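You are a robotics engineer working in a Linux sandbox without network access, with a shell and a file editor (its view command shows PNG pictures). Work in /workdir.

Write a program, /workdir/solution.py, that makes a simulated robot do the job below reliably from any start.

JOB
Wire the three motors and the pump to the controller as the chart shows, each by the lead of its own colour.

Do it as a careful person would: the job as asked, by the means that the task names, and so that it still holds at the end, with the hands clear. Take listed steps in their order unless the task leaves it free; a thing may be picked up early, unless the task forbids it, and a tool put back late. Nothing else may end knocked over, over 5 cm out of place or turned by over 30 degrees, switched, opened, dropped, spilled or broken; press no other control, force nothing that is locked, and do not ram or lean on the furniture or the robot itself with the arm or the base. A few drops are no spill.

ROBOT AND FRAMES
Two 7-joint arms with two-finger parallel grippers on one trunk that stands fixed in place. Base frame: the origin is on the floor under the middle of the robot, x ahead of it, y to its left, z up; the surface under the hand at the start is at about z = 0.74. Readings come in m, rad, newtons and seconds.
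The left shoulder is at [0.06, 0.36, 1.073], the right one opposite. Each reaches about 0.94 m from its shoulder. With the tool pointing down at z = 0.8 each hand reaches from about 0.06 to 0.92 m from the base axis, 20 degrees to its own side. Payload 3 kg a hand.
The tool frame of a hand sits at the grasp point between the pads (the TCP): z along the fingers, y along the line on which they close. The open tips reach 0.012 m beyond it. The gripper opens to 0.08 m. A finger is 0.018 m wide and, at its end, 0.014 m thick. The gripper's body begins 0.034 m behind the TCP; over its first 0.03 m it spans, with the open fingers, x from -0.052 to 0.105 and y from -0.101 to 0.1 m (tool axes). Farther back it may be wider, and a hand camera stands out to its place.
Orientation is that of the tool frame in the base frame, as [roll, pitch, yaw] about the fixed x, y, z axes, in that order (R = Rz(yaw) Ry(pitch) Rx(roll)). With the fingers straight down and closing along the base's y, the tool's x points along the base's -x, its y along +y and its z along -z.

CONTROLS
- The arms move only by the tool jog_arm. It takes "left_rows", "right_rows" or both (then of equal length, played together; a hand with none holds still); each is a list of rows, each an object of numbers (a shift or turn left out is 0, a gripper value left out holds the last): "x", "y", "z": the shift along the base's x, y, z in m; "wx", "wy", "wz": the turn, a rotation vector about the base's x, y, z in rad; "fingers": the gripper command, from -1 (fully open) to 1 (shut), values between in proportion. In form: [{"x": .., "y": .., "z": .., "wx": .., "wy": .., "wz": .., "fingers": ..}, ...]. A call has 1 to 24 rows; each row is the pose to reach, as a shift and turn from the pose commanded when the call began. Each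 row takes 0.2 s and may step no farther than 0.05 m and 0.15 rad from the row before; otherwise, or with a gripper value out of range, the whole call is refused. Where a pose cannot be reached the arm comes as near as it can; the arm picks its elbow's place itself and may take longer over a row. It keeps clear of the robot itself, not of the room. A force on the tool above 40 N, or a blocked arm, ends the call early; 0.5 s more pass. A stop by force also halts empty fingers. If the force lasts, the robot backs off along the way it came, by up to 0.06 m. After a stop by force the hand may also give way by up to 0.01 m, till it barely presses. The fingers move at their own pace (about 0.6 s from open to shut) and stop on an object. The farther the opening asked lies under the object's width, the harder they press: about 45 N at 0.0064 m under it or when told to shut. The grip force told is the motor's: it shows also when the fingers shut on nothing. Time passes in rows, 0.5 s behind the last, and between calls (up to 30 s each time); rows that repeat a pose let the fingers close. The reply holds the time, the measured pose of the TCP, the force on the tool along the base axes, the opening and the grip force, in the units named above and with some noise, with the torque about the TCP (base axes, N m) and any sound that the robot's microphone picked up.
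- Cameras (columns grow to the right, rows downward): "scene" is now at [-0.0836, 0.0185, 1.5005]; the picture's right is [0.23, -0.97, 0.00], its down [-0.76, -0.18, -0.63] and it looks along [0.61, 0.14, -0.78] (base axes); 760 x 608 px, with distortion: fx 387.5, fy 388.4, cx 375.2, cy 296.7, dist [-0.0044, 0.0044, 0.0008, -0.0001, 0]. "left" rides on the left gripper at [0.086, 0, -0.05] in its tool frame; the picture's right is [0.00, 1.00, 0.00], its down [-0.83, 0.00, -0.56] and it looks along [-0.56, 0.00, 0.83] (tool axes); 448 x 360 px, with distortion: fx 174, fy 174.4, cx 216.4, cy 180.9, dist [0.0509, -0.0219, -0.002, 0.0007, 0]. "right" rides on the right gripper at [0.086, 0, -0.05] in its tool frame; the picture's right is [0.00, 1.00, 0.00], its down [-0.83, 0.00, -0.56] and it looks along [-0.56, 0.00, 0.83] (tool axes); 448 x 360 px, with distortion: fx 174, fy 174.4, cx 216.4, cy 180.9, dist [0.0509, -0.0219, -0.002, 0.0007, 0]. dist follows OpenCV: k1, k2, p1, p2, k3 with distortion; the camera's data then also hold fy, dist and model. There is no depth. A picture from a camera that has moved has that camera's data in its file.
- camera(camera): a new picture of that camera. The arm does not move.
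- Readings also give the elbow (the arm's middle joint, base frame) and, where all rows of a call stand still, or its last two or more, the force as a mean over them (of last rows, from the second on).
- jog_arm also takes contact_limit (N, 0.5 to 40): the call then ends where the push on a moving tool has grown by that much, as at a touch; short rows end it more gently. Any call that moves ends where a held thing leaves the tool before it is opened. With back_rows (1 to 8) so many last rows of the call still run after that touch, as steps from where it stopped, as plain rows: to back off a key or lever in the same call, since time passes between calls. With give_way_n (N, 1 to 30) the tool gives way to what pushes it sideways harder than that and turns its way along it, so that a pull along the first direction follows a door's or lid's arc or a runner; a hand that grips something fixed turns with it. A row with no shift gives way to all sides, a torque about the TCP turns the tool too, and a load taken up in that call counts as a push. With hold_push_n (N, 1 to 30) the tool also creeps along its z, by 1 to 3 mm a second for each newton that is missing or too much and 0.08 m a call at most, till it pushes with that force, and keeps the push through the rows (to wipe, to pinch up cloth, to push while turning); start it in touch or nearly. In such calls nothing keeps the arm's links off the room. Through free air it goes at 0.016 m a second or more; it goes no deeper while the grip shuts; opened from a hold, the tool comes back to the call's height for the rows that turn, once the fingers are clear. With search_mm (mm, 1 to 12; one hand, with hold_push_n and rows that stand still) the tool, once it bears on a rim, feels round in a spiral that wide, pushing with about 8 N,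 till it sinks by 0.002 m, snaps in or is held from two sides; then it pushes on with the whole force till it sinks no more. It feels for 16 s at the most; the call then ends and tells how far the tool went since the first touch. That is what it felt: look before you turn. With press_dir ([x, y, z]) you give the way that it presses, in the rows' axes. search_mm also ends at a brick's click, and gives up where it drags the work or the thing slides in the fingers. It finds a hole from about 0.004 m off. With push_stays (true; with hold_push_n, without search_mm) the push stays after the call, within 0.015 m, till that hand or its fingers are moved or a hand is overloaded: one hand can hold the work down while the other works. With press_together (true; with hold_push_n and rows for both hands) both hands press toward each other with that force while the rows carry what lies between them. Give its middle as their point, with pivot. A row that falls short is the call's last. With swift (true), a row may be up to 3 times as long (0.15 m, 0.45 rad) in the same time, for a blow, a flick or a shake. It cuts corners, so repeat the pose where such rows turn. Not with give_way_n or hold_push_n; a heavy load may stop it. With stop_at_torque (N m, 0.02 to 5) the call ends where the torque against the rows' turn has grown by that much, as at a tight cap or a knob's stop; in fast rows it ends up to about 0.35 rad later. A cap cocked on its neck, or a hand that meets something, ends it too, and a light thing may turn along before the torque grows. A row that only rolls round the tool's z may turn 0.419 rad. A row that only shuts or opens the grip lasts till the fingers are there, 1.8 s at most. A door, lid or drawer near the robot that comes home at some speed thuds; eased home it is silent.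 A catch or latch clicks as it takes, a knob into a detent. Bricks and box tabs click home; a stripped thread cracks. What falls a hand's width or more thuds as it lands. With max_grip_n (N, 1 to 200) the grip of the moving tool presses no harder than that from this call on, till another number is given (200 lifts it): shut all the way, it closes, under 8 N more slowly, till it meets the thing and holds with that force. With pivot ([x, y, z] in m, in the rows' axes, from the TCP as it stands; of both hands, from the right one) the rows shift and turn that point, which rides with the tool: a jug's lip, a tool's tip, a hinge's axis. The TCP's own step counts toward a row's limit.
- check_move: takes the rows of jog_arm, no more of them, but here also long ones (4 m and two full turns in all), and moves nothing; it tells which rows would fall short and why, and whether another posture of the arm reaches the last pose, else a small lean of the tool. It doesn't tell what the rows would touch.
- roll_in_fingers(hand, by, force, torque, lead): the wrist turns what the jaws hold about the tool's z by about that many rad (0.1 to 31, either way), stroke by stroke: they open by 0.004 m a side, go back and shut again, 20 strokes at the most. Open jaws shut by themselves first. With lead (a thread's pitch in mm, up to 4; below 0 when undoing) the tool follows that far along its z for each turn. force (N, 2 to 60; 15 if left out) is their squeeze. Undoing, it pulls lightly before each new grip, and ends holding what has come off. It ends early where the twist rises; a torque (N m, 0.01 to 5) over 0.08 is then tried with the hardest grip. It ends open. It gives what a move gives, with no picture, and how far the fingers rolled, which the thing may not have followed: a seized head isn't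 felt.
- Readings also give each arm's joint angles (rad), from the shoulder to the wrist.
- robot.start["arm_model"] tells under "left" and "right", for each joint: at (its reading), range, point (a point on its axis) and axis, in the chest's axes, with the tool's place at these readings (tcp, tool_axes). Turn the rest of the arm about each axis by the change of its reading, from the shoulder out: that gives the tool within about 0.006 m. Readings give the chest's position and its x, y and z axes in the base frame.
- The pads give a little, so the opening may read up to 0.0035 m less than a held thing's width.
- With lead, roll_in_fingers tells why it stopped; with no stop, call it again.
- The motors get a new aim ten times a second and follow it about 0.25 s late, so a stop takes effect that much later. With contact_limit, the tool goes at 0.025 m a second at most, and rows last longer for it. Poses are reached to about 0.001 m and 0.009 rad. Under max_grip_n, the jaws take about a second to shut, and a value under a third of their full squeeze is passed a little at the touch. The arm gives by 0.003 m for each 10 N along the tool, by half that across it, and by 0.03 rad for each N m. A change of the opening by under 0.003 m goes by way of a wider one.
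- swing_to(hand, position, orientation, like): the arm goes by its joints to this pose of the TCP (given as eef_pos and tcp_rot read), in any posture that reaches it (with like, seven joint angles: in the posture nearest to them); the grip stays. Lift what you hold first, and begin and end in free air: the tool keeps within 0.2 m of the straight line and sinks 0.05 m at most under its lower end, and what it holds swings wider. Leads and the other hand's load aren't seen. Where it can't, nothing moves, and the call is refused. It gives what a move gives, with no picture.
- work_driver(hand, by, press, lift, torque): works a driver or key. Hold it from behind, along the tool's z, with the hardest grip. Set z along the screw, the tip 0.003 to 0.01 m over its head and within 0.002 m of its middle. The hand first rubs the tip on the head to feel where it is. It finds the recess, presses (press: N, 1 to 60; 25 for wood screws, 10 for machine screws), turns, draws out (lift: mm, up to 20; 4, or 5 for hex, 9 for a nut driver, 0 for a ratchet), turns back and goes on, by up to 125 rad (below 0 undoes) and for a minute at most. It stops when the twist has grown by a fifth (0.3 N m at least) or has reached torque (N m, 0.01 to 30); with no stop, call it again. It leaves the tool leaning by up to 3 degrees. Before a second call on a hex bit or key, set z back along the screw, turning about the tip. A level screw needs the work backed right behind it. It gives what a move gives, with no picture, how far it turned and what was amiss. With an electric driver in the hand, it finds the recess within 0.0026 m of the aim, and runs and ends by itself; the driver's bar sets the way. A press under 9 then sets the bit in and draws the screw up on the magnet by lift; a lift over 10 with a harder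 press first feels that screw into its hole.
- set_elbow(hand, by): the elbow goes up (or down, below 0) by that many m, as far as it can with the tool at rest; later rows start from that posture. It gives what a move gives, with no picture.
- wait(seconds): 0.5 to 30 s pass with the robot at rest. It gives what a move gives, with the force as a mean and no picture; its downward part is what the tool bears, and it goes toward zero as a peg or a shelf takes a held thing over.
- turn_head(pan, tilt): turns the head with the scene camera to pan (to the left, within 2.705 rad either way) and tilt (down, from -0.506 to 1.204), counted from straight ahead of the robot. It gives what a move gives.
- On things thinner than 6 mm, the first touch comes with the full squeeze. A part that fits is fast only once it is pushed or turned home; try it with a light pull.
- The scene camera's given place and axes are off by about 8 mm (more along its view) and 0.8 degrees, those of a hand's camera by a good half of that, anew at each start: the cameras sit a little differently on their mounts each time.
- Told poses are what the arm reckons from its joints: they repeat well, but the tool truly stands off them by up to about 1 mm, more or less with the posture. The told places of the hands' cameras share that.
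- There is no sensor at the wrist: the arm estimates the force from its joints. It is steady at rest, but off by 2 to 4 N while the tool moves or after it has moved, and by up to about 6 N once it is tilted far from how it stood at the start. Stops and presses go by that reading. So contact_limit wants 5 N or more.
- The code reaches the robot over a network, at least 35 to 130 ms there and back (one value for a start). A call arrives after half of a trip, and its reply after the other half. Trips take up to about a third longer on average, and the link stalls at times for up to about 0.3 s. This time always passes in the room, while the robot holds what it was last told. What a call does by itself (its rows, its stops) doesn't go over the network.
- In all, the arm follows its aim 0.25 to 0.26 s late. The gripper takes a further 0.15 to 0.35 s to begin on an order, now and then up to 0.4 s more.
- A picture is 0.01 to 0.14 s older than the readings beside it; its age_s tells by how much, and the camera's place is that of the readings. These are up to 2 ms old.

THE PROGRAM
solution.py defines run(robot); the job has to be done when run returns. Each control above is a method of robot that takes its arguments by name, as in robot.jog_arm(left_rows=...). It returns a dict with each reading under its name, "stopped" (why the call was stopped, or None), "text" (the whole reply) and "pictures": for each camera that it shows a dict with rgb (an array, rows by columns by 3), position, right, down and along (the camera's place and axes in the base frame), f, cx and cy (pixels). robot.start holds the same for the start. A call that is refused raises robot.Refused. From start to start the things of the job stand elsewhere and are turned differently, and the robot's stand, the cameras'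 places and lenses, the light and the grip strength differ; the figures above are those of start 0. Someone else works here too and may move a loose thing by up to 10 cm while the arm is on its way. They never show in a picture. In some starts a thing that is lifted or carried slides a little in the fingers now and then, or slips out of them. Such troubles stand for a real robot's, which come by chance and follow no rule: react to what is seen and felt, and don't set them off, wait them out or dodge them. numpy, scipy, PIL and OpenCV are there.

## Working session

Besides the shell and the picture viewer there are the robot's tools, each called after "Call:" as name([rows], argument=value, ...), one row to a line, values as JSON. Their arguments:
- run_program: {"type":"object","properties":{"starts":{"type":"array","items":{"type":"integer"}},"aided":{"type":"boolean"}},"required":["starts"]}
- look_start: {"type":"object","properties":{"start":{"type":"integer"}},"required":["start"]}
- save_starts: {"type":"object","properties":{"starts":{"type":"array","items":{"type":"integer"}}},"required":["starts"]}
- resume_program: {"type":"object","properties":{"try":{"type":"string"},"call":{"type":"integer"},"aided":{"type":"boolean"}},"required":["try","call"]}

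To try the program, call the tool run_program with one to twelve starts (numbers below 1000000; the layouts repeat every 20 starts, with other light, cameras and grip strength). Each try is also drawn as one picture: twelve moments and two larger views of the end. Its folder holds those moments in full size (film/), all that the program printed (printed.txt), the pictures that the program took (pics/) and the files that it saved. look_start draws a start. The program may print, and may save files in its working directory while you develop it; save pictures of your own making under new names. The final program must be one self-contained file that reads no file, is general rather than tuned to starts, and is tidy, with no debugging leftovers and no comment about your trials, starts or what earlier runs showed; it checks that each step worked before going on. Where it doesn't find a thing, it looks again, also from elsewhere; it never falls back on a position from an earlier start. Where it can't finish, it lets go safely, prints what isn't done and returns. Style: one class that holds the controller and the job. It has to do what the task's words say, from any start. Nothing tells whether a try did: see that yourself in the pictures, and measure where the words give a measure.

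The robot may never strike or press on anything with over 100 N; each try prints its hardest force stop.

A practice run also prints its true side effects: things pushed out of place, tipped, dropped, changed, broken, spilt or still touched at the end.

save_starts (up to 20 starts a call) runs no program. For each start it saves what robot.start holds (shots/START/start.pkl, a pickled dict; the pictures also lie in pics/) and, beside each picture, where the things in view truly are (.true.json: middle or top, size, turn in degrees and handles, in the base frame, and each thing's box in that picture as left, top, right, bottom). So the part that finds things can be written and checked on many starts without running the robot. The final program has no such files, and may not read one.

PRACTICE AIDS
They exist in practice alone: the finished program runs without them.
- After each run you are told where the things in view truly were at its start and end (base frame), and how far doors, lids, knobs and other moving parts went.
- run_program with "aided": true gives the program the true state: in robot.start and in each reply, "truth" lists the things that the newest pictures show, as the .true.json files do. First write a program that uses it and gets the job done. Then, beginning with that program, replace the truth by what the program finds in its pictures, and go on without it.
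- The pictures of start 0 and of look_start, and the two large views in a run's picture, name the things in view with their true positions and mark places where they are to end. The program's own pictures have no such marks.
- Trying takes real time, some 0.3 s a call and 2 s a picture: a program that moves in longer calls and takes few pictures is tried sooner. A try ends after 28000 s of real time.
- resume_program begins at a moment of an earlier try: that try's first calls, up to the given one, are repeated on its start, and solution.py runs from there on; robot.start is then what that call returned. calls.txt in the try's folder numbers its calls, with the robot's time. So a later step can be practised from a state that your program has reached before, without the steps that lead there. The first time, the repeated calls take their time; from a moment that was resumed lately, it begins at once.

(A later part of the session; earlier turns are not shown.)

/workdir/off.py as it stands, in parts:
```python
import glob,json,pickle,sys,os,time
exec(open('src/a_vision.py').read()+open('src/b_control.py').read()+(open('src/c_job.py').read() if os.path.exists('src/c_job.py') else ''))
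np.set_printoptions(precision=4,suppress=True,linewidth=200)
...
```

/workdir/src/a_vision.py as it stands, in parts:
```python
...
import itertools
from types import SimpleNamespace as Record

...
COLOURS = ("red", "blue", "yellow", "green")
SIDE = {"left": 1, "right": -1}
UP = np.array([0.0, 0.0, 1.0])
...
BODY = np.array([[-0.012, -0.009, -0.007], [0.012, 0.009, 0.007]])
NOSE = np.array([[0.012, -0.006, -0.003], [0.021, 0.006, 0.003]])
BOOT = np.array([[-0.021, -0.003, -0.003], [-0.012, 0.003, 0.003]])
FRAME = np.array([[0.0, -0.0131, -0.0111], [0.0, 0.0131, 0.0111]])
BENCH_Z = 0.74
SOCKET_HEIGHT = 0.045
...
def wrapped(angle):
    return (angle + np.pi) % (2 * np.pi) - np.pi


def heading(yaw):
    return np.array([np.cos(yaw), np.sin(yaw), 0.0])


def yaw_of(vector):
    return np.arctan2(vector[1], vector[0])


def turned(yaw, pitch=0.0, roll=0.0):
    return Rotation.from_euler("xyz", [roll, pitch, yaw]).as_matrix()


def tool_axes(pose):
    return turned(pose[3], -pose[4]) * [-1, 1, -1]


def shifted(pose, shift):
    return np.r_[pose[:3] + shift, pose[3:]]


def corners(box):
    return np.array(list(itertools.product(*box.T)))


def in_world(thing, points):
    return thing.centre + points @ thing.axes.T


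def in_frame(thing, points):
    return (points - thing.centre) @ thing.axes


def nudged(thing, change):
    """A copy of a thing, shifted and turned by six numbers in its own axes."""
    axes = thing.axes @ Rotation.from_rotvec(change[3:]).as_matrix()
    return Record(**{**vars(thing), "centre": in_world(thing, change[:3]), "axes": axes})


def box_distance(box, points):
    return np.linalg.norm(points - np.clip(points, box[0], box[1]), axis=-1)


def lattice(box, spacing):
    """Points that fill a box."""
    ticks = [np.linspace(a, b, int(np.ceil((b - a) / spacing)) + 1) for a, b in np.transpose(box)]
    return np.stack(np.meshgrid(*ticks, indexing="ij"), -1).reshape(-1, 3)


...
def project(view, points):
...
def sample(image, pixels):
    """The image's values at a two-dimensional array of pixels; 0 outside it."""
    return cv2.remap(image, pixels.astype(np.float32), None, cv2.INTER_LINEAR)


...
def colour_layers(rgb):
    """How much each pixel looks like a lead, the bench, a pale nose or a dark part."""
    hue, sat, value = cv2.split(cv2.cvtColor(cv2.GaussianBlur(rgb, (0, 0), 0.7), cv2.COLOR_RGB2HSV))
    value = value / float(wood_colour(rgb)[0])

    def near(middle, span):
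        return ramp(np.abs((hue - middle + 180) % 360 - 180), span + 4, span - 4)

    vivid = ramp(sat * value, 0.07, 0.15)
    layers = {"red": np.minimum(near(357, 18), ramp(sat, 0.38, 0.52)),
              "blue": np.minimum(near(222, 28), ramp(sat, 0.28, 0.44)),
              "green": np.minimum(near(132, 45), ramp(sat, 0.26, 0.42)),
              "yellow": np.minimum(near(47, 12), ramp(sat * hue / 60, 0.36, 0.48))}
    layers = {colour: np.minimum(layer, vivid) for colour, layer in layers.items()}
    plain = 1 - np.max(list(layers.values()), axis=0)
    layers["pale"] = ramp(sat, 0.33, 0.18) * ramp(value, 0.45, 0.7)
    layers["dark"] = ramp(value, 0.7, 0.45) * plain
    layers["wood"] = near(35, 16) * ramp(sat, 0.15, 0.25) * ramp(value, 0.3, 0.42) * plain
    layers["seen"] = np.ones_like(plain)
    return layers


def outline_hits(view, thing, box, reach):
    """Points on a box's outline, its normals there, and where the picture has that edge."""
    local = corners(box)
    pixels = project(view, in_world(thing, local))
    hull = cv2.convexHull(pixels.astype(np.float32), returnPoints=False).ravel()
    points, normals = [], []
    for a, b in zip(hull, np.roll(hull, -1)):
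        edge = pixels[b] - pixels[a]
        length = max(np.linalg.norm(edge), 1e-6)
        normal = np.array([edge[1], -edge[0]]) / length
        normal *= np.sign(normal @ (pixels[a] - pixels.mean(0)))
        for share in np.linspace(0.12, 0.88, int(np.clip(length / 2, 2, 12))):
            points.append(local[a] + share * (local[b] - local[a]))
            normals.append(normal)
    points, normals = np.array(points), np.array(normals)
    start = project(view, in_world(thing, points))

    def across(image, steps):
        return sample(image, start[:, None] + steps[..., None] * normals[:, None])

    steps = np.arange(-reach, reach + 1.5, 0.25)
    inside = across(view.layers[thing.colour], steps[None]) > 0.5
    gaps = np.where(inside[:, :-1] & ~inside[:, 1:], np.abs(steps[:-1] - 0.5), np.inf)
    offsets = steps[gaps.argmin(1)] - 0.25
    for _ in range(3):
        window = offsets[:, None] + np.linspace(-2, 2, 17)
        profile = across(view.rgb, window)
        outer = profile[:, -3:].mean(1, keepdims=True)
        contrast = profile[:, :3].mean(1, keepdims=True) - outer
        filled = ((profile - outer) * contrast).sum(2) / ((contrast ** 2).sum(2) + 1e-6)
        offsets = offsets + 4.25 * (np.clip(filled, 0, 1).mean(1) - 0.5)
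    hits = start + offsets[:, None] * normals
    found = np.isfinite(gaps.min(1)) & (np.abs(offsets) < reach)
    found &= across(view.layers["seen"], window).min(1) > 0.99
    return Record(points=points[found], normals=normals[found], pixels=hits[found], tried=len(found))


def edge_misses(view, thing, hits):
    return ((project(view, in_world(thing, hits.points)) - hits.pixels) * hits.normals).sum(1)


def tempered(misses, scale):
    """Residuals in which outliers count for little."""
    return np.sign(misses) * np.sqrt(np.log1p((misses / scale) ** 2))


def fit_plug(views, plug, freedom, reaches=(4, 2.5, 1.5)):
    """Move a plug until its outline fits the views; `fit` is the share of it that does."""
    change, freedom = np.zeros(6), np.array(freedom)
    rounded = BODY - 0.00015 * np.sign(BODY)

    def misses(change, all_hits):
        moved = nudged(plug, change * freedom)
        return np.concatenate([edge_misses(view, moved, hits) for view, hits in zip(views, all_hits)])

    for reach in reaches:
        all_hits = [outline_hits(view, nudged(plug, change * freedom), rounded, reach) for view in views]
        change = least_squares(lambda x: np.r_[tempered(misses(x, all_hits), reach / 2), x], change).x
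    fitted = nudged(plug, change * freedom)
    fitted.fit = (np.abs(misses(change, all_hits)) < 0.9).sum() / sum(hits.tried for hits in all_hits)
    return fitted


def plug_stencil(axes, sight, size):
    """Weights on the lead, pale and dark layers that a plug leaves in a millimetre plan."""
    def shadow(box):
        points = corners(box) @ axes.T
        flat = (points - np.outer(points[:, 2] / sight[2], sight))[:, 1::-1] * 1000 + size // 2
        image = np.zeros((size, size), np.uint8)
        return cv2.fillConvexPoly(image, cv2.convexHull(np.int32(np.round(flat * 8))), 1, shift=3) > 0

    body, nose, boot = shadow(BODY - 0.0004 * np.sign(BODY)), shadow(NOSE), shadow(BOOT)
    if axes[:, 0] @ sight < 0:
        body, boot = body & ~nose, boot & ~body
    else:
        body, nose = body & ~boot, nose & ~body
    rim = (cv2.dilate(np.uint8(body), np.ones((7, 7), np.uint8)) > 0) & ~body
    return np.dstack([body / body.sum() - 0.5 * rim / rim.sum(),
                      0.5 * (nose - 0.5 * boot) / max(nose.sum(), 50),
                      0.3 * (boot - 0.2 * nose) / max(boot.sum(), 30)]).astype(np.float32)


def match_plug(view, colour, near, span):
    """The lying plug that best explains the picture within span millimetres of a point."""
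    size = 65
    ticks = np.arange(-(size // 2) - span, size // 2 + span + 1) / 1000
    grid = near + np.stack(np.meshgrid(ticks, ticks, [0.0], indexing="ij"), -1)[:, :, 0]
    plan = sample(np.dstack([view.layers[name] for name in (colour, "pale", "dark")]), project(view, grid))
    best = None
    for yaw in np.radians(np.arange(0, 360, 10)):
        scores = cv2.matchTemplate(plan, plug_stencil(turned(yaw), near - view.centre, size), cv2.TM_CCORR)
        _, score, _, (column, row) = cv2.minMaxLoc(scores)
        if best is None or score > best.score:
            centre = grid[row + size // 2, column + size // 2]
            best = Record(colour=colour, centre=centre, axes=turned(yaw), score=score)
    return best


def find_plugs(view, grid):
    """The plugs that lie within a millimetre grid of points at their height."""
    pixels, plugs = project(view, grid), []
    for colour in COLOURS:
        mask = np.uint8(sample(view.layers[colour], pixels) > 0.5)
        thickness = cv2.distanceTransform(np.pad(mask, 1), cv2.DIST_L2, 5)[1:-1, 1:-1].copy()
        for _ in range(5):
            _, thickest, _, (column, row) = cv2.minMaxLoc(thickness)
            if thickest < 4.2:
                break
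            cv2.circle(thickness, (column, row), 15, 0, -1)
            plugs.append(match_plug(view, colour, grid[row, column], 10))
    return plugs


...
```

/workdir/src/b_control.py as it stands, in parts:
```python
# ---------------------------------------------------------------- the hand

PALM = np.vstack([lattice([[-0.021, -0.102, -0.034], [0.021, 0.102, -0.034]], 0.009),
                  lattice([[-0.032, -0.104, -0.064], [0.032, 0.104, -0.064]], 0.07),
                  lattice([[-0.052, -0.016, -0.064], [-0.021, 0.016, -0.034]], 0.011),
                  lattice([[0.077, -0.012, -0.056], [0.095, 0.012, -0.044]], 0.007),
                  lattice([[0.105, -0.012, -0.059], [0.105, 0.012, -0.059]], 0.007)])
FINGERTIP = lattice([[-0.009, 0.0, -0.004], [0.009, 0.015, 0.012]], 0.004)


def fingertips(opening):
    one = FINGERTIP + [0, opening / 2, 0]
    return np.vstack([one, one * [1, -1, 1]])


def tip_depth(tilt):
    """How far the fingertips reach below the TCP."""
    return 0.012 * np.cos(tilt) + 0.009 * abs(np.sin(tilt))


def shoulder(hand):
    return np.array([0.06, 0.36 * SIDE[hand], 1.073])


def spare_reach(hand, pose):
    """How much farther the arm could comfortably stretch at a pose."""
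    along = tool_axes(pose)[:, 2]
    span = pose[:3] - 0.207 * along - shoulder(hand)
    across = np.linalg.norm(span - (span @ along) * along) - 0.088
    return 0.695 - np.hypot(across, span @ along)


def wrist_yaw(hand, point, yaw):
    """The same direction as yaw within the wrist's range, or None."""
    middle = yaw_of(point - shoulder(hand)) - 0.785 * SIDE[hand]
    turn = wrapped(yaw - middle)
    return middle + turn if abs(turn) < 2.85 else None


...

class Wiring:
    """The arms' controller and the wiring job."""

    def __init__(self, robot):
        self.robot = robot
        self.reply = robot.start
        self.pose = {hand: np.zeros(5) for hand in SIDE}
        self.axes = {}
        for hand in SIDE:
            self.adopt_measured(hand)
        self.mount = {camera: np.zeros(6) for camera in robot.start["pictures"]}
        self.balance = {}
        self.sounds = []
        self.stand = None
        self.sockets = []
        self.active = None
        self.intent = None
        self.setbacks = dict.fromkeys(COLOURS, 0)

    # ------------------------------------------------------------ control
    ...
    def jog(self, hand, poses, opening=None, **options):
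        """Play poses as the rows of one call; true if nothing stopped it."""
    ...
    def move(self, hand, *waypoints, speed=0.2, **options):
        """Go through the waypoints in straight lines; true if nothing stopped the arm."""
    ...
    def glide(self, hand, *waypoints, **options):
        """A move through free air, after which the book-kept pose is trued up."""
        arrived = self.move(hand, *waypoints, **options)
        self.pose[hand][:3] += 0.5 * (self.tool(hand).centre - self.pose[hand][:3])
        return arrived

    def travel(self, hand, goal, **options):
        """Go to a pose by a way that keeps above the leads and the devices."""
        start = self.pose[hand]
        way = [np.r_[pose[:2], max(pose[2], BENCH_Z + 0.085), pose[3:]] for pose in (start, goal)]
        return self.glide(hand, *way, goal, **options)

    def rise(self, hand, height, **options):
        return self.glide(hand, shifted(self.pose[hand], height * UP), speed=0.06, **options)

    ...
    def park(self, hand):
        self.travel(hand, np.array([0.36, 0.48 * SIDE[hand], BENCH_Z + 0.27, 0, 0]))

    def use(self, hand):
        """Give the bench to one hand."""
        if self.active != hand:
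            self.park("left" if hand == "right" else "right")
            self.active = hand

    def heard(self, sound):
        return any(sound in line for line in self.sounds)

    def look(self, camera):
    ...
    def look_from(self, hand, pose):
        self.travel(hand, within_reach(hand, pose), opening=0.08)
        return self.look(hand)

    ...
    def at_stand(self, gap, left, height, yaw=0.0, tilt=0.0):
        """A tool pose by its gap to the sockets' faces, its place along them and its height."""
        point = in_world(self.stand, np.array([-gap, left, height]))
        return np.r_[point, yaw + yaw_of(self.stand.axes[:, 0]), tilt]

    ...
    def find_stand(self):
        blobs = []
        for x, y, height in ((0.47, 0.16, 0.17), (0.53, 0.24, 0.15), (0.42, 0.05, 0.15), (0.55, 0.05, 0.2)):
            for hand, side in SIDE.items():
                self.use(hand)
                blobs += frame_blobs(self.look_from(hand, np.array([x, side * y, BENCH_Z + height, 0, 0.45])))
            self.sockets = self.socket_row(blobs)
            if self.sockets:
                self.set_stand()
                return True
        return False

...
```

```bash
cd /workdir && python3 - <<'EOF'
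s=open('src/a_vision.py').read()
# finer yaw in match_plug
old=s[s.index("    best = None\n    for yaw in np.radians"):s.index("def find_plugs")]
new='''
    def best_at(yaw):
        scores = cv2.matchTemplate(plan, plug_stencil(turned(yaw), near - view.centre, size), cv2.TM_CCORR)
        _, score, _, (column, row) = cv2.minMaxLoc(scores)
        return Record(colour=colour, centre=grid[row + size // 2, column + size // 2], axes=turned(yaw),
                      yaw=wrapped(yaw), score=score, view=view)

    rough = max(map(best_at, np.radians(np.arange(0, 360, 12))), key=attrgetter("score"))
    return max(map(best_at, rough.yaw + np.radians(np.arange(-8, 9, 2))), key=attrgetter("score"))


'''
s=s.replace(old,new).replace("from types import","from operator import attrgetter\nfrom types import")
# hide outline points behind nose and boot
s=s.replace('''def outline_hits(view, thing, box, reach):''','''def silhouette(view, thing, boxes, grow):
    """A mask of the picture where a thing's boxes are, grown by so many pixels."""
    mask = np.zeros(view.rgb.shape[:2], np.uint8)
    for box in boxes:
        pixels = np.int32(np.round(8 * project(view, in_world(thing, corners(box)))))
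        cv2.fillConvexPoly(mask, cv2.convexHull(pixels), 1, shift=3)
    return np.float32(cv2.dilate(mask, np.ones((2 * grow + 1,) * 2, np.uint8)))


def outline_hits(view, thing, box, reach):''')
s=s.replace('''        all_hits = [outline_hits(view, nudged(plug, change * freedom), rounded, reach) for view in views]
''','''        moved = nudged(plug, change * freedom)
        view.layers["seen"] = 1 - silhouette(view, moved, (NOSE, BOOT), 2)
        all_hits = outline_hits(view, moved, rounded, reach)
''')
old=s[s.index("def fit_plug"):s.index("def plug_stencil")]
new='''def fit_plug(view, plug, freedom):
    """Move a plug until its outline fits the picture; `fit` is the share of it that does."""
    change, freedom = np.zeros(6), np.array(freedom)

    def misses(change, hits):
        return edge_misses(view, nudged(plug, change * freedom), hits)

    for reach in (5, 3, 1.5):
        moved = nudged(plug, change * freedom)
        hits = outline_hits(view, moved, BODY, reach, hidden=silhouette(view, moved, (NOSE, BOOT), 1))
        change = least_squares(lambda x: np.r_[tempered(misses(x, hits), reach / 2), x], change).x
    fitted = nudged(plug, change * freedom)
    fitted.fit = (np.abs(misses(change, hits)) < 0.9).sum() / hits.tried
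    return fitted


'''
s=s.replace(old,new)
s=s.replace("def outline_hits(view, thing, box, reach):","def outline_hits(view, thing, box, reach, hidden=None):")
s=s.replace('''    start = project(view, in_world(thing, points))
''','''    start = project(view, in_world(thing, points))
    shown = np.ones(len(start), bool) if hidden is None else sample(hidden, start[None])[0] < 0.5
''')
s=s.replace('''    found = np.isfinite(gaps.min(1)) & (np.abs(offsets) < reach)''','''    found = shown & np.isfinite(gaps.min(1)) & (np.abs(offsets) < reach)''')
s=s.replace("tried=len(found))","tried=max(shown.sum(), 1))")
s=s.replace('''    plain = 1 - np.max(list(layers.values()), axis=0)
''','''    layers["lead"] = np.max(list(layers.values()), axis=0)
    plain = 1 - layers["lead"]
''')
s=s.replace('''BENCH_Z = 0.74''','''SEATED = np.array([[-0.045, -0.009, -0.007], [0.0, 0.009, 0.007]])
DEVICES = np.array([[[-0.012, -0.33, 0.0], [0.3, 0.33, 0.006]], [[0.0, -0.32, 0.0], [0.3, 0.32, 0.075]],
                    [[0.045, -0.32, 0.0], [0.3, 0.32, 0.096]], [[0.085, -1.0, 0.0], [0.3, 1.0, 1.0]]])
BENCH_Z = 0.74''')
open('src/a_vision.py','w').write(s)

s=open('src/b_control.py').read()
old=s[:s.index("def tip_depth")]
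new='''# ---------------------------------------------------------------- the hand

# Points on the gripper's body, its camera and one finger, in the tool frame.
PALM = np.vstack([lattice([[-0.021, -0.102, -0.034], [0.021, 0.102, -0.034]], 0.012),
                  lattice([[-0.032, -0.104, -0.064], [0.032, 0.104, -0.064]], 0.07),
                  lattice([[-0.052, -0.016, -0.064], [-0.021, 0.016, -0.034]], 0.016),
                  lattice([[0.077, -0.012, -0.056], [0.095, 0.012, -0.044]], 0.012),
                  lattice([[0.033, -0.012, -0.059], [0.105, 0.012, -0.059]], 0.012)])
FINGER = np.vstack([lattice([[-0.009, 0.0, 0.0], [0.009, 0.014, 0.012]], 0.007),
                    lattice([[-0.01, 0.0, -0.026], [0.01, 0.026, -0.013]], 0.013)])


def both_fingers(points, opening):
    one = points + [0, opening / 2, 0]
    return np.vstack([one, one * [1, -1, 1]])


def tool_frame(pose):
    return Record(centre=pose[:3], axes=tool_axes(pose))


def is_clear(pose, opening, obstacles, margin=0.0):
    """Whether the hand at a pose keeps off all obstacles, given as pairs of a frame and a box."""
    points = in_world(tool_frame(pose), np.vstack([PALM, both_fingers(FINGER, opening)]))
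    margins = margin + np.where(np.arange(len(points)) < len(PALM), 0.005, 0.002)
    return all((box_distance(box, in_frame(thing, points)) > margins).all() for thing, box in obstacles)


'''
s=s.replace(old,new)
s=s.replace('''class Wiring:''','''def square_grips():
    """Ways to hold a plug across its width with the nose free, the best first.

    `turn` is the tool's yaw against the nose, `along` its place on the plug, and `floor`
    the height of the fingertips over the bench.
    """
    grips = []
    stances = ((0, 0.0, 0), (0, 0.25, 0.3), (0, 0.45, 1.5), (np.pi, -0.3, 0.8), (np.pi, -0.45, 1.6))
    for (turn, tilt, cost), skew, floor, opening, back in itertools.product(
            stances, (0, 0.17, -0.17, 0.3, -0.3), (0.002, 0.005), (0.034, 0.028, 0.024), (0, 0.004)):
        along = 0.008 - back - 0.012 * abs(np.sin(tilt)) - 0.009 * np.cos(tilt)
        cost += 5 * abs(skew) + 300 * (floor - 0.002) + 80 * (0.034 - opening) + 250 * back
        grips.append(Record(turn=turn, skew=skew, tilt=tilt, along=along, floor=floor, opening=opening,
                            widths=(0.0155, 0.0195), cost=cost))
    return sorted(grips, key=attrgetter("cost"))


def carrying_grips():
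    """Ways to hold a plug only to move it: by its width, its length or two opposite corners."""
    grips = square_grips()
    for turn, tilt in itertools.product((np.pi / 2, -np.pi / 2), (0, 0.3, -0.3, 0.55, -0.55)):
        for skew, opening in itertools.product((0, 0.18, -0.18), (0.038, 0.031)):
            grips.append(Record(turn=turn, skew=skew, tilt=tilt, along=0, floor=0.0112 - 0.003 * abs(tilt),
                                opening=opening, widths=(0.021, 0.03),
                                cost=2 + abs(tilt) + 5 * abs(skew) + 60 * (0.038 - opening)))
        for skew, floor in itertools.product((0.5, -0.5, 0.7, -0.7), (0.002, 0.0045)):
            grips.append(Record(turn=turn, skew=skew, tilt=tilt, along=0.004, floor=floor, opening=0.052,
                                widths=(0.0155, 0.04), cost=4 + abs(tilt) + 200 * floor))
    return sorted(grips, key=attrgetter("cost"))


SQUARE_GRIPS, CARRYING_GRIPS = square_grips(), carrying_grips()


class Wiring:''')
s=s.replace('''    def travel(self, hand, goal, **options):''','''    def travel(self, hand, goal, height=0.105, **options):''').replace("BENCH_Z + 0.085","BENCH_Z + height")
s=s.replace('''        self.intent = None
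        self.setbacks = dict.fromkeys(COLOURS, 0)
''','''        self.plugs = []
        self.overview = None
        self.handled = dict.fromkeys(COLOURS, 0)
''')
open('src/b_control.py','w').write(s)
EOF
cat > src/c_job.py <<'EOF'

    def open_sockets(self, colour=None):
        return [socket for socket in self.sockets if not socket.filled and colour in (None, socket.colour)]

    # ------------------------------------------------------------ the plugs

    def survey_plugs(self):
        """Look over the bench, from more places as long as a loose plug is missing."""
        grid = in_world(self.stand, lattice([[-0.32, -0.4, 0.007], [0.0, 0.5, 0.007]], 0.001).reshape(321, -1, 3))
        found = []
        for number, (gap, left, height) in enumerate(((0.1, 0, 0.16), (0.1, 0.17, 0.15), (0.1, -0.17, 0.15))):
            view = self.look_from(self.active, self.at_stand(gap, left, height, tilt=-0.25))
            if number == 0:
                self.overview = view
            found += [plug for plug in find_plugs(view, grid) if plug.score > 0.9]
            self.plugs = []
            for plug in sorted(found, key=attrgetter("score"), reverse=True):
                rivals = [other for other in self.plugs if other.colour == plug.colour]
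                if len(rivals) < len(self.open_sockets(plug.colour)) and all(
                        np.linalg.norm(other.centre - plug.centre) > 0.014 for other in rivals):
                    self.plugs.append(plug)
            if sum(plug.score > 1.15 for plug in self.plugs) == len(self.open_sockets()):
                break

    def find_again(self, hand, plug):
        """The plug as the hand's camera sees it now, or None if it is no longer about there."""
        view = self.look(hand)
        for span in (7, 22):
            seen = match_plug(view, plug.colour, plug.centre, span)
            if seen.score > 1.0 and min(self.plugs, key=lambda p: np.linalg.norm(p.centre - seen.centre)) is plug:
                vars(plug).update(vars(match_plug(view, plug.colour, seen.centre, 5)))
                return True
        return False

    def obstacles(self, target):
        boxes = [(self.stand, box) for box in DEVICES]
        boxes += [(socket, SEATED) for socket in self.sockets if socket.filled]
        return boxes + [(plug, box) for plug in self.plugs if plug is not target for box in (BODY, NOSE, BOOT)]

    def grip_pose(self, hand, plug, grip):
        """The tool pose for a grip on a lying plug, or None where the arm cannot take it."""
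        point = plug.centre + grip.along * heading(plug.yaw) + (grip.floor + tip_depth(grip.tilt) - 0.007) * UP
        yaw = wrist_yaw(hand, point, plug.yaw + grip.turn + grip.skew)
        if yaw is not None and spare_reach(hand, np.r_[point, yaw, grip.tilt]) > 0:
            return np.r_[point, yaw, grip.tilt]
        return None

    def seat_pose(self, hand, plug, grip, pose, socket):
        """The tool pose at which a plug grasped at a pose is home, or None if out of reach."""
        inward = yaw_of(self.stand.axes[:, 0])
        home = Record(centre=socket.places[hand] - 0.012 * heading(inward), yaw=inward)
        seat = self.grip_pose(hand, home, Record(**{**vars(grip), "skew": 0}))
        if seat is not None and abs(seat[3] - pose[3] - wrapped(inward - plug.yaw)) < 1:
            return seat
        return None

    def best_grasp(self, plug, grips, obstacles, socket=None, margin=0.0):
        """The cheapest clear grasp; with a socket, one from which the plug can be pushed into it."""
        cables = plug.view.layers["lead"] - plug.view.layers[plug.colour] * silhouette(plug.view, plug, [BODY], 3)
        best = None
        for grip, hand in itertools.product(grips, socket.places if socket else SIDE):
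            if best and grip.cost >= best.cost:
                break
            pose = self.grip_pose(hand, plug, grip)
            if pose is None:
                continue
            seat = self.seat_pose(hand, plug, grip, pose, socket) if socket else pose
            if seat is None:
                continue
            sweep = lattice([[-0.009, 0, 0.012], [0.009, 0.014 + (grip.opening - 0.02) / 2, 0.012]], 0.003)
            soles = in_world(tool_frame(pose), both_fingers(sweep, 0.02))
            soles[:, 2] = self.stand.centre[2] + 0.003
            cost = grip.cost + 0.1 * (hand != self.active)
            cost += sample(cables, project(plug.view, soles[None])).mean() * (60 if grip.floor < 0.004 else 4)
            cost += 20 * max(0.0, 0.025 - min(spare_reach(hand, pose), spare_reach(hand, seat)))
            lowest = in_frame(self.stand, in_world(tool_frame(pose), PALM))[:, 2].min()
            if (not best or cost < best.cost) and lowest > 0.008 and is_clear(pose, grip.opening, obstacles, margin):
                best = Record(hand=hand, grip=grip, pose=pose, seat=seat, cost=cost)
        return best

    def wiring_grasp(self, plug, socket):
        return self.best_grasp(plug, SQUARE_GRIPS, self.obstacles(plug), socket)

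    def carrying_grasp(self, plug):
        return self.best_grasp(plug, CARRYING_GRIPS, self.obstacles(plug))

    def free_spot(self, plug, socket, grasp):
        """Where the grasp can lay the plug so that it can be wired from there, or None."""
        obstacles = self.obstacles(plug)
        plain = [grip for grip in SQUARE_GRIPS if grip.skew == 0 and grip.opening > 0.03 and grip.cost < 1.7
                 and grip.floor < 0.004]
        anchor = plug.centre - 0.15 * heading(plug.yaw)
        ground = lattice([[-0.022, -0.03, -0.005], [0.025, 0.03, -0.005]], 0.002)
        spots = []
        for centre in in_world(self.stand, lattice([[-0.23, -0.27, 0.007], [-0.095, 0.33, 0.007]], 0.015)):
            yaw = plug.yaw + np.clip(wrapped(yaw_of(centre - anchor) - plug.yaw), -0.6, 0.6)
            spot = Record(colour=plug.colour, centre=centre, axes=turned(yaw), yaw=yaw, view=self.overview)
            bare = sample(self.overview.layers["wood"], project(self.overview, in_world(spot, ground)[None]))
            spot.cost = (np.linalg.norm(centre - plug.centre) + 0.4 * np.linalg.norm(centre - socket.centre)
                         + max(0.0, 0.16 - np.linalg.norm(centre - anchor)) + 1.0 * (1 - bare.mean()))
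            spots.append(spot)
        for spot in sorted(spots, key=attrgetter("cost")):
            pose = self.grip_pose(grasp.hand, spot, grasp.grip)
            if (pose is not None and abs(pose[3] - grasp.pose[3]) < 1
                    and is_clear(pose, grasp.grip.opening, obstacles, 0.004)
                    and all(np.linalg.norm(other.centre - spot.centre) > 0.05 for other in self.plugs if other is not plug)
                    and self.best_grasp(spot, plain, obstacles, socket, margin=0.012)):
                return spot
        return None

    # ------------------------------------------------------------ handling

    def holds(self, grasp):
        return grasp.grip.widths[0] < self.opening(grasp.hand) < grasp.grip.widths[1]

    def let_go(self, hand, opening):
        self.grip(hand, max(opening, self.opening(hand) + 0.005))
        self.rise(hand, 0.04)

    def pick(self, plug, plan):
        """Take a plug by the grasp that `plan` gives after a last look; None if that fails."""
        grasp = plan()
        for _ in range(4):
            hand, hover = grasp.hand, shifted(grasp.pose, 0.04 * UP)
            self.use(hand)
            if not self.travel(hand, hover, opening=grasp.grip.opening) or not self.find_again(hand, plug):
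                return None
            grasp = plan()
            if not grasp:
                return None
            if grasp.hand == hand and np.abs(grasp.pose[3:] - hover[3:]).max() < 0.5:
                break
        else:
            return None
        self.glide(hand, shifted(grasp.pose, 0.022 * UP), opening=grasp.grip.opening, speed=0.1)
        self.move(hand, grasp.pose, contact_limit=8)
        if self.tool(hand).centre[2] < grasp.pose[2] + 0.0025:
            self.grip(hand, 0)
            if self.holds(grasp) and self.rise(hand, 0.03) and self.holds(grasp):
                return grasp
            self.move(hand, grasp.pose, contact_limit=8)
        self.let_go(hand, grasp.grip.opening)
        return None

    def lay_down(self, grasp, pose, height=0.05):
        """Lay the held plug on the bench at a tool pose; an empty hand only draws back."""
        hand = grasp.hand
        if self.opening(hand) > 0.004:
            self.travel(hand, shifted(pose, 0.02 * UP), height, speed=0.1)
        if self.opening(hand) > 0.004:
            self.move(hand, pose, contact_limit=6)
        self.let_go(hand, grasp.grip.opening)

    def shift_plug(self, plug, socket):
        """Move a plug to where it can be grasped for wiring; false if no way to do so is seen."""
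        grasp = self.carrying_grasp(plug)
        spot = grasp and self.free_spot(plug, socket, grasp)
        if not spot:
            return False
        grasp = self.pick(plug, lambda: self.carrying_grasp(plug))
        if grasp:
            spot = self.free_spot(plug, socket, grasp) or plug
            self.lay_down(grasp, self.grip_pose(grasp.hand, spot, grasp.grip))
        return True

    def true_seat(self, grasp, socket):
        """The seating pose for the plug as it really sits in the fingers, or None if it sits badly."""
        hand, tool = grasp.hand, self.tool(grasp.hand)
        home = Record(centre=socket.places[hand] - 0.012 * self.stand.axes[:, 0], axes=self.stand.axes)
        seat = tool_frame(grasp.seat)
        meant = Record(colour=socket.colour, centre=in_world(tool, in_frame(seat, home.centre)),
                       axes=tool.axes @ seat.axes.T @ home.axes)
        view = self.look(hand)
        held = fit_plug(view, meant, [0.003, 0.001, 0.003, 0.01, 0.1, 0.02])
        self.note(meant, held, view)
        return grasp.seat

    def push_home(self, hand, seat):
        """Push the held plug in; true if it snapped in, or else holds against a light pull."""
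        inward = self.stand.axes[:, 0]
        self.sounds.clear()
        self.move(hand, shifted(seat, 0.002 * inward), speed=0.01, contact_limit=10)
        self.jog(hand, [self.pose[hand]] * 9, hold_push_n=20, search_mm=3, press_dir=inward.tolist())
        return self.heard("snap") and not self.heard("pop")

    def connect(self, plug, socket):
        grasp = self.pick(plug, lambda: self.wiring_grasp(plug, socket))
        if not grasp:
            return
        hand, inward = grasp.hand, self.stand.axes[:, 0]
        for _ in range(3):
            waiting = shifted(grasp.seat, 0.022 * UP - 0.065 * inward)
            if not self.travel(hand, waiting, 0.075, speed=0.12) or not self.holds(grasp):
                break
            seat = self.true_seat(grasp, socket)
            if seat is None:
                break
            before = shifted(seat, -0.018 * inward)
            if not self.glide(hand, shifted(before, 0.022 * UP), before, speed=0.07) or not self.holds(grasp):
                break
            if self.push_home(hand, seat):
                socket.filled = True
                self.let_go(hand, 0.023)
                return
            self.move(hand, before, speed=0.04)
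        self.lay_down(grasp, grasp.pose, 0.075)

    # ------------------------------------------------------------ the job

    def pairings(self, colour):
        """A lead's loose plugs with the sockets that leave its cable uncrossed, the inner plug first."""
        plugs = [plug for plug in self.plugs if plug.colour == colour]
        sockets = self.open_sockets(colour)
        if len(plugs) == 2:
            left = np.cross(UP, plugs[0].axes[:, 0] + plugs[1].axes[:, 0])
            plugs.sort(key=lambda plug: plug.centre @ left)
        elif plugs:
            sockets.sort(key=lambda socket: np.linalg.norm(socket.centre - plugs[0].centre))
        return sorted(zip(plugs, sockets), key=lambda pair: -in_frame(self.stand, pair[0].centre)[0])

    def lead_order(self):
        """The unfinished leads, ordered so that their loops will fall on few of the loose plugs."""
        def cover(colour, later):
            a, b = (socket.centre for socket in self.sockets if socket.colour == colour)
            angles = np.linspace(0, np.pi, 60)[:, None]
            loop = (a + b) / 2 + (a - b) / 2 * np.cos(angles) - 0.21 * np.sin(angles) ** 0.8 * self.stand.axes[:, 0]
            return sum(np.exp(-(np.linalg.norm((loop - plug.centre)[:, :2], axis=1).min() / 0.04) ** 2)
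                       for plug in self.plugs if plug.colour in later)

        colours = [colour for colour in COLOURS if self.open_sockets(colour)]
        order = min(itertools.permutations(colours),
                    key=lambda order: sum(cover(colour, order[i + 1:]) for i, colour in enumerate(order)))
        return sorted(order, key=lambda colour: (self.handled[colour] // 8, self.handled[colour] == 0))

    def advance(self, colour):
        """Take the next step with a lead; false if there is none to take."""
        pairs = self.pairings(colour)
        ready = [pair for pair in pairs if self.wiring_grasp(*pair)]
        if not ready or self.handled[colour] < 3:
            for plug, socket in reversed(pairs):
                if not any(plug is other for other, _ in ready) and self.shift_plug(plug, socket):
                    return True
        if ready:
            self.connect(*ready[0])
        return bool(ready)

    def wire(self):
        for _ in range(30):
            if not self.open_sockets():
                break
            self.survey_plugs()
            for colour in self.lead_order():
                if self.advance(colour):
                    self.handled[colour] += 1
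                    break
            else:
                break

    def run(self):
        if self.survey_stand():
            self.wire()
            for socket in self.open_sockets():
                print(f"Not done: a {socket.colour} socket has no plug in it.")
        else:
            print("Not done: the sockets could not be found.")
        self.park(self.active)
EOF
cat > src/z_run.py <<'EOF'


def run(robot):
    Wiring(robot).run()
EOF
cat > src/x_dev.py <<'EOF'


import pickle,time
class Dev(Wiring):
    def log(s,*a): print('%.0f'%s.reply['time'],'#%d'%s.n,*a)
    def __init__(s,robot):
        s.n=0;s.truth=None;s.notes=[]
        class P:
            def __getattr__(_,k):
                f=getattr(robot,k)
                if not callable(f) or k=='Refused': return f
                def g(**kw):
                    r=f(**kw);s.n+=1
                    if r.get('truth'): s.truth=r['truth']
                    hs=[l for l in r['text'].splitlines() if l.startswith('heard') or 'short' in l]
                    if (r['stopped'] or hs): s.log('   ~',str(r['stopped'])[:110],hs)
                    return r
                return g
        super().__init__(P())
    def rel(s,p): return '(%.0f,%.0f)'%tuple(in_frame(s.stand,p[:3])[:2]*[-1e3,1e3])
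    def ps(s,p): return '%s%s%.0f/%.2f'%(p.colour[0],s.rel(p.centre),np.degrees(p.yaw),getattr(p,'score',0))
    def true(s,p):
        T=[t for t in s.truth or [] if t['name']==p.colour+' plug']
        return min(T,key=lambda t:np.linalg.norm(t['centre']-p.centre)) if T else None
    def survey_stand(s):
        ok=super().survey_stand()
        if ok: s.log('stand',s.stand.centre,np.degrees(yaw_of(s.stand.axes[:,0])).round(2),[(s.mount[h]*1e3).round(1) for h in SIDE])
        return ok
    def survey_plugs(s):
        super().survey_plugs();s.log('survey',' '.join(map(s.ps,s.plugs)),'of',len(s.open_sockets()))
    def pick(s,plug,plan):
        last=[]
        def plan2():
            t=time.process_time();g=plan();last.append(g and '%s t%.0f s%.2f ti%.2f al%.0f fl%.0f op%.0f c%.1f %.1fs'%(g.hand[0],np.degrees(g.grip.turn),g.grip.skew,g.grip.tilt,g.grip.along*1e3,g.grip.floor*1e3,g.grip.opening*1e3,g.cost,time.process_time()-t));return g
        g=super().pick(plug,plan2);s.log(' pick',s.ps(plug),len(last),last[-1],'OK %.1f'%(s.opening(g.hand)*1e3) if g else 'FAILED');return g
    def grip(s,hand,opening,**k):
        r=super().grip(hand,opening,**k)
        if opening==0 and not .0165<s.opening(hand)<.018: s.log('   shut %.1f'%(s.opening(hand)*1e3))
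        return r
    def lay_down(s,grasp,pose,*a):
        s.log(' lay',s.rel(pose));return super().lay_down(grasp,pose,*a)
    def note(s,meant,held,view):
        t=s.true(meant)
        s.log('  held',(in_frame(meant,held.centre)*1e3).round(1),np.degrees(Rotation.from_matrix(meant.axes.T@held.axes).as_rotvec()).round(0),'%.2f'%held.fit,'true',*( ((in_frame(meant,np.array(t['centre']))*1e3).round(1),t.get('tilt'),t['yaw']) if t else ()))
        s.notes.append((s.n,meant,t))
    def push_home(s,hand,seat,*a):
        ok=super().push_home(hand,seat,*a);s.log('  push',ok if ok else 'FAILED',((s.tool(hand).centre-seat[:3])*1e3).round(1));return ok
    def run(s):
        try: super().run()
        finally:
            pickle.dump(dict(notes=s.notes,mount=s.mount,balance=s.balance,stand=s.stand,sockets=s.sockets),open('data.pkl','wb'))
            s.log('end');print(' '*2500)


def run(robot):
    np.set_printoptions(precision=4,suppress=True,linewidth=200)
    Dev(robot).run()
EOF
cat > mk.sh <<'EOF'
#!/bin/bash
cd /workdir; cat src/a_vision.py src/b_control.py src/c_job.py src/${1:-x_dev}.py > solution.py; python3 -c "import solution"
EOF
chmod +x mk.sh; ./mk.sh; python3 -c "
from off import *
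print(lattice([[-0.32, -0.4, 0.007], [0.0, 0.5, 0.007]], 0.001).shape,321*901,len(SQUARE_GRIPS),len(CARRYING_GRIPS),len(PALM),len(FINGER))"
```

```text
(289221, 3) 289221 300 440 173 54
```

Call:
run_program(starts=[0,6], aided=true)

```text
start 0: the program ran to its end; ended at 436 s after 238 calls; force stops 0; side effects: none; picture: runs/010_start0/film.png
truly, at the start (base frame, m): red lead middle [0.493, 0.387, 0.743]; red plug middle [0.436, 0.263, 0.747], turned 170.0 degrees; red plug middle [0.464, 0.244, 0.748], turned 154.0 degrees; blue lead middle [0.591, -0.154, 0.742]; blue plug middle [0.543, -0.019, 0.747], turned 11.0 degrees; blue plug middle [0.587, -0.011, 0.747], turned 11.0 degrees; yellow lead middle [0.548, 0.271, 0.743]; yellow plug middle [0.61, 0.141, 0.747], turned -148.0 degrees; yellow plug middle [0.645, 0.168, 0.747], turned -145.0 degrees; green lead middle [0.41, 0.005, 0.741]; green plug middle [0.465, 0.137, 0.747], turned -32.0 degrees; green plug middle [0.503, 0.114, 0.747], turned -32.0 degrees
truly, at the end (base frame, m): red lead middle [0.567, 0.244, 0.767]; red plug middle [0.374, 0.203, 0.736], turned -104.0 degrees; red plug middle [0.668, 0.4, 0.785], turned -89.0 degrees; blue lead middle [0.592, -0.004, 0.767]; blue plug middle [0.668, 0.056, 0.785], turned -90.0 degrees; blue plug middle [0.651, 0.119, 0.76], turned 15.0 degrees; yellow lead middle [0.541, 0.061, 0.762]; yellow plug middle [0.668, -0.07, 0.784], turned -90.0 degrees; yellow plug middle [0.667, 0.165, 0.786], turned -91.0 degrees; green lead middle [0.546, -0.043, 0.759]; green plug middle [0.668, 0.092, 0.785], turned -90.0 degrees; green plug middle [0.668, -0.18, 0.785], turned -91.0 degrees

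start 6: the program ran to its end; ended at 511 s after 282 calls; force stops 0; side effects: none; picture: runs/010_start6/film.png
truly, at the start (base frame, m): red lead middle [0.547, 0.169, 0.742]; red plug middle [0.547, 0.026, 0.747], turned -171.0 degrees; red plug middle [0.591, 0.033, 0.747], turned -171.0 degrees; blue lead middle [0.733, -0.224, 0.742]; blue plug middle [0.679, -0.092, 0.747], turned 13.0 degrees; blue plug middle [0.722, -0.081, 0.747], turned 13.0 degrees; yellow lead middle [0.737, 0.311, 0.742]; yellow plug middle [0.69, 0.176, 0.747], turned 170.0 degrees; yellow plug middle [0.733, 0.168, 0.747], turned 170.0 degrees; green lead middle [0.579, -0.172, 0.742]; green plug middle [0.59, -0.029, 0.747], turned -13.0 degrees; green plug middle [0.633, -0.039, 0.747], turned -13.0 degrees
truly, at the end (base frame, m): red lead middle [0.666, 0.119, 0.764]; red plug middle [0.768, 0.028, 0.785], turned -89.0 degrees; red plug middle [0.768, 0.3, 0.785], turned -89.0 degrees; blue lead middle [0.641, 0.07, 0.759]; blue plug middle [0.768, 0.19, 0.786], turned -89.0 degrees; blue plug middle [0.768, -0.044, 0.786], turned -90.0 degrees; yellow lead middle [0.688, 0.011, 0.755]; yellow plug middle [0.767, -0.168, 0.785], turned -95.0 degrees; yellow plug middle [0.829, 0.149, 0.747], turned -78.0 degrees; green lead middle [0.647, -0.144, 0.758]; green plug middle [0.768, -0.008, 0.785], turned -91.0 degrees; green plug middle [0.768, -0.28, 0.785], turned -90.0 degrees
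```

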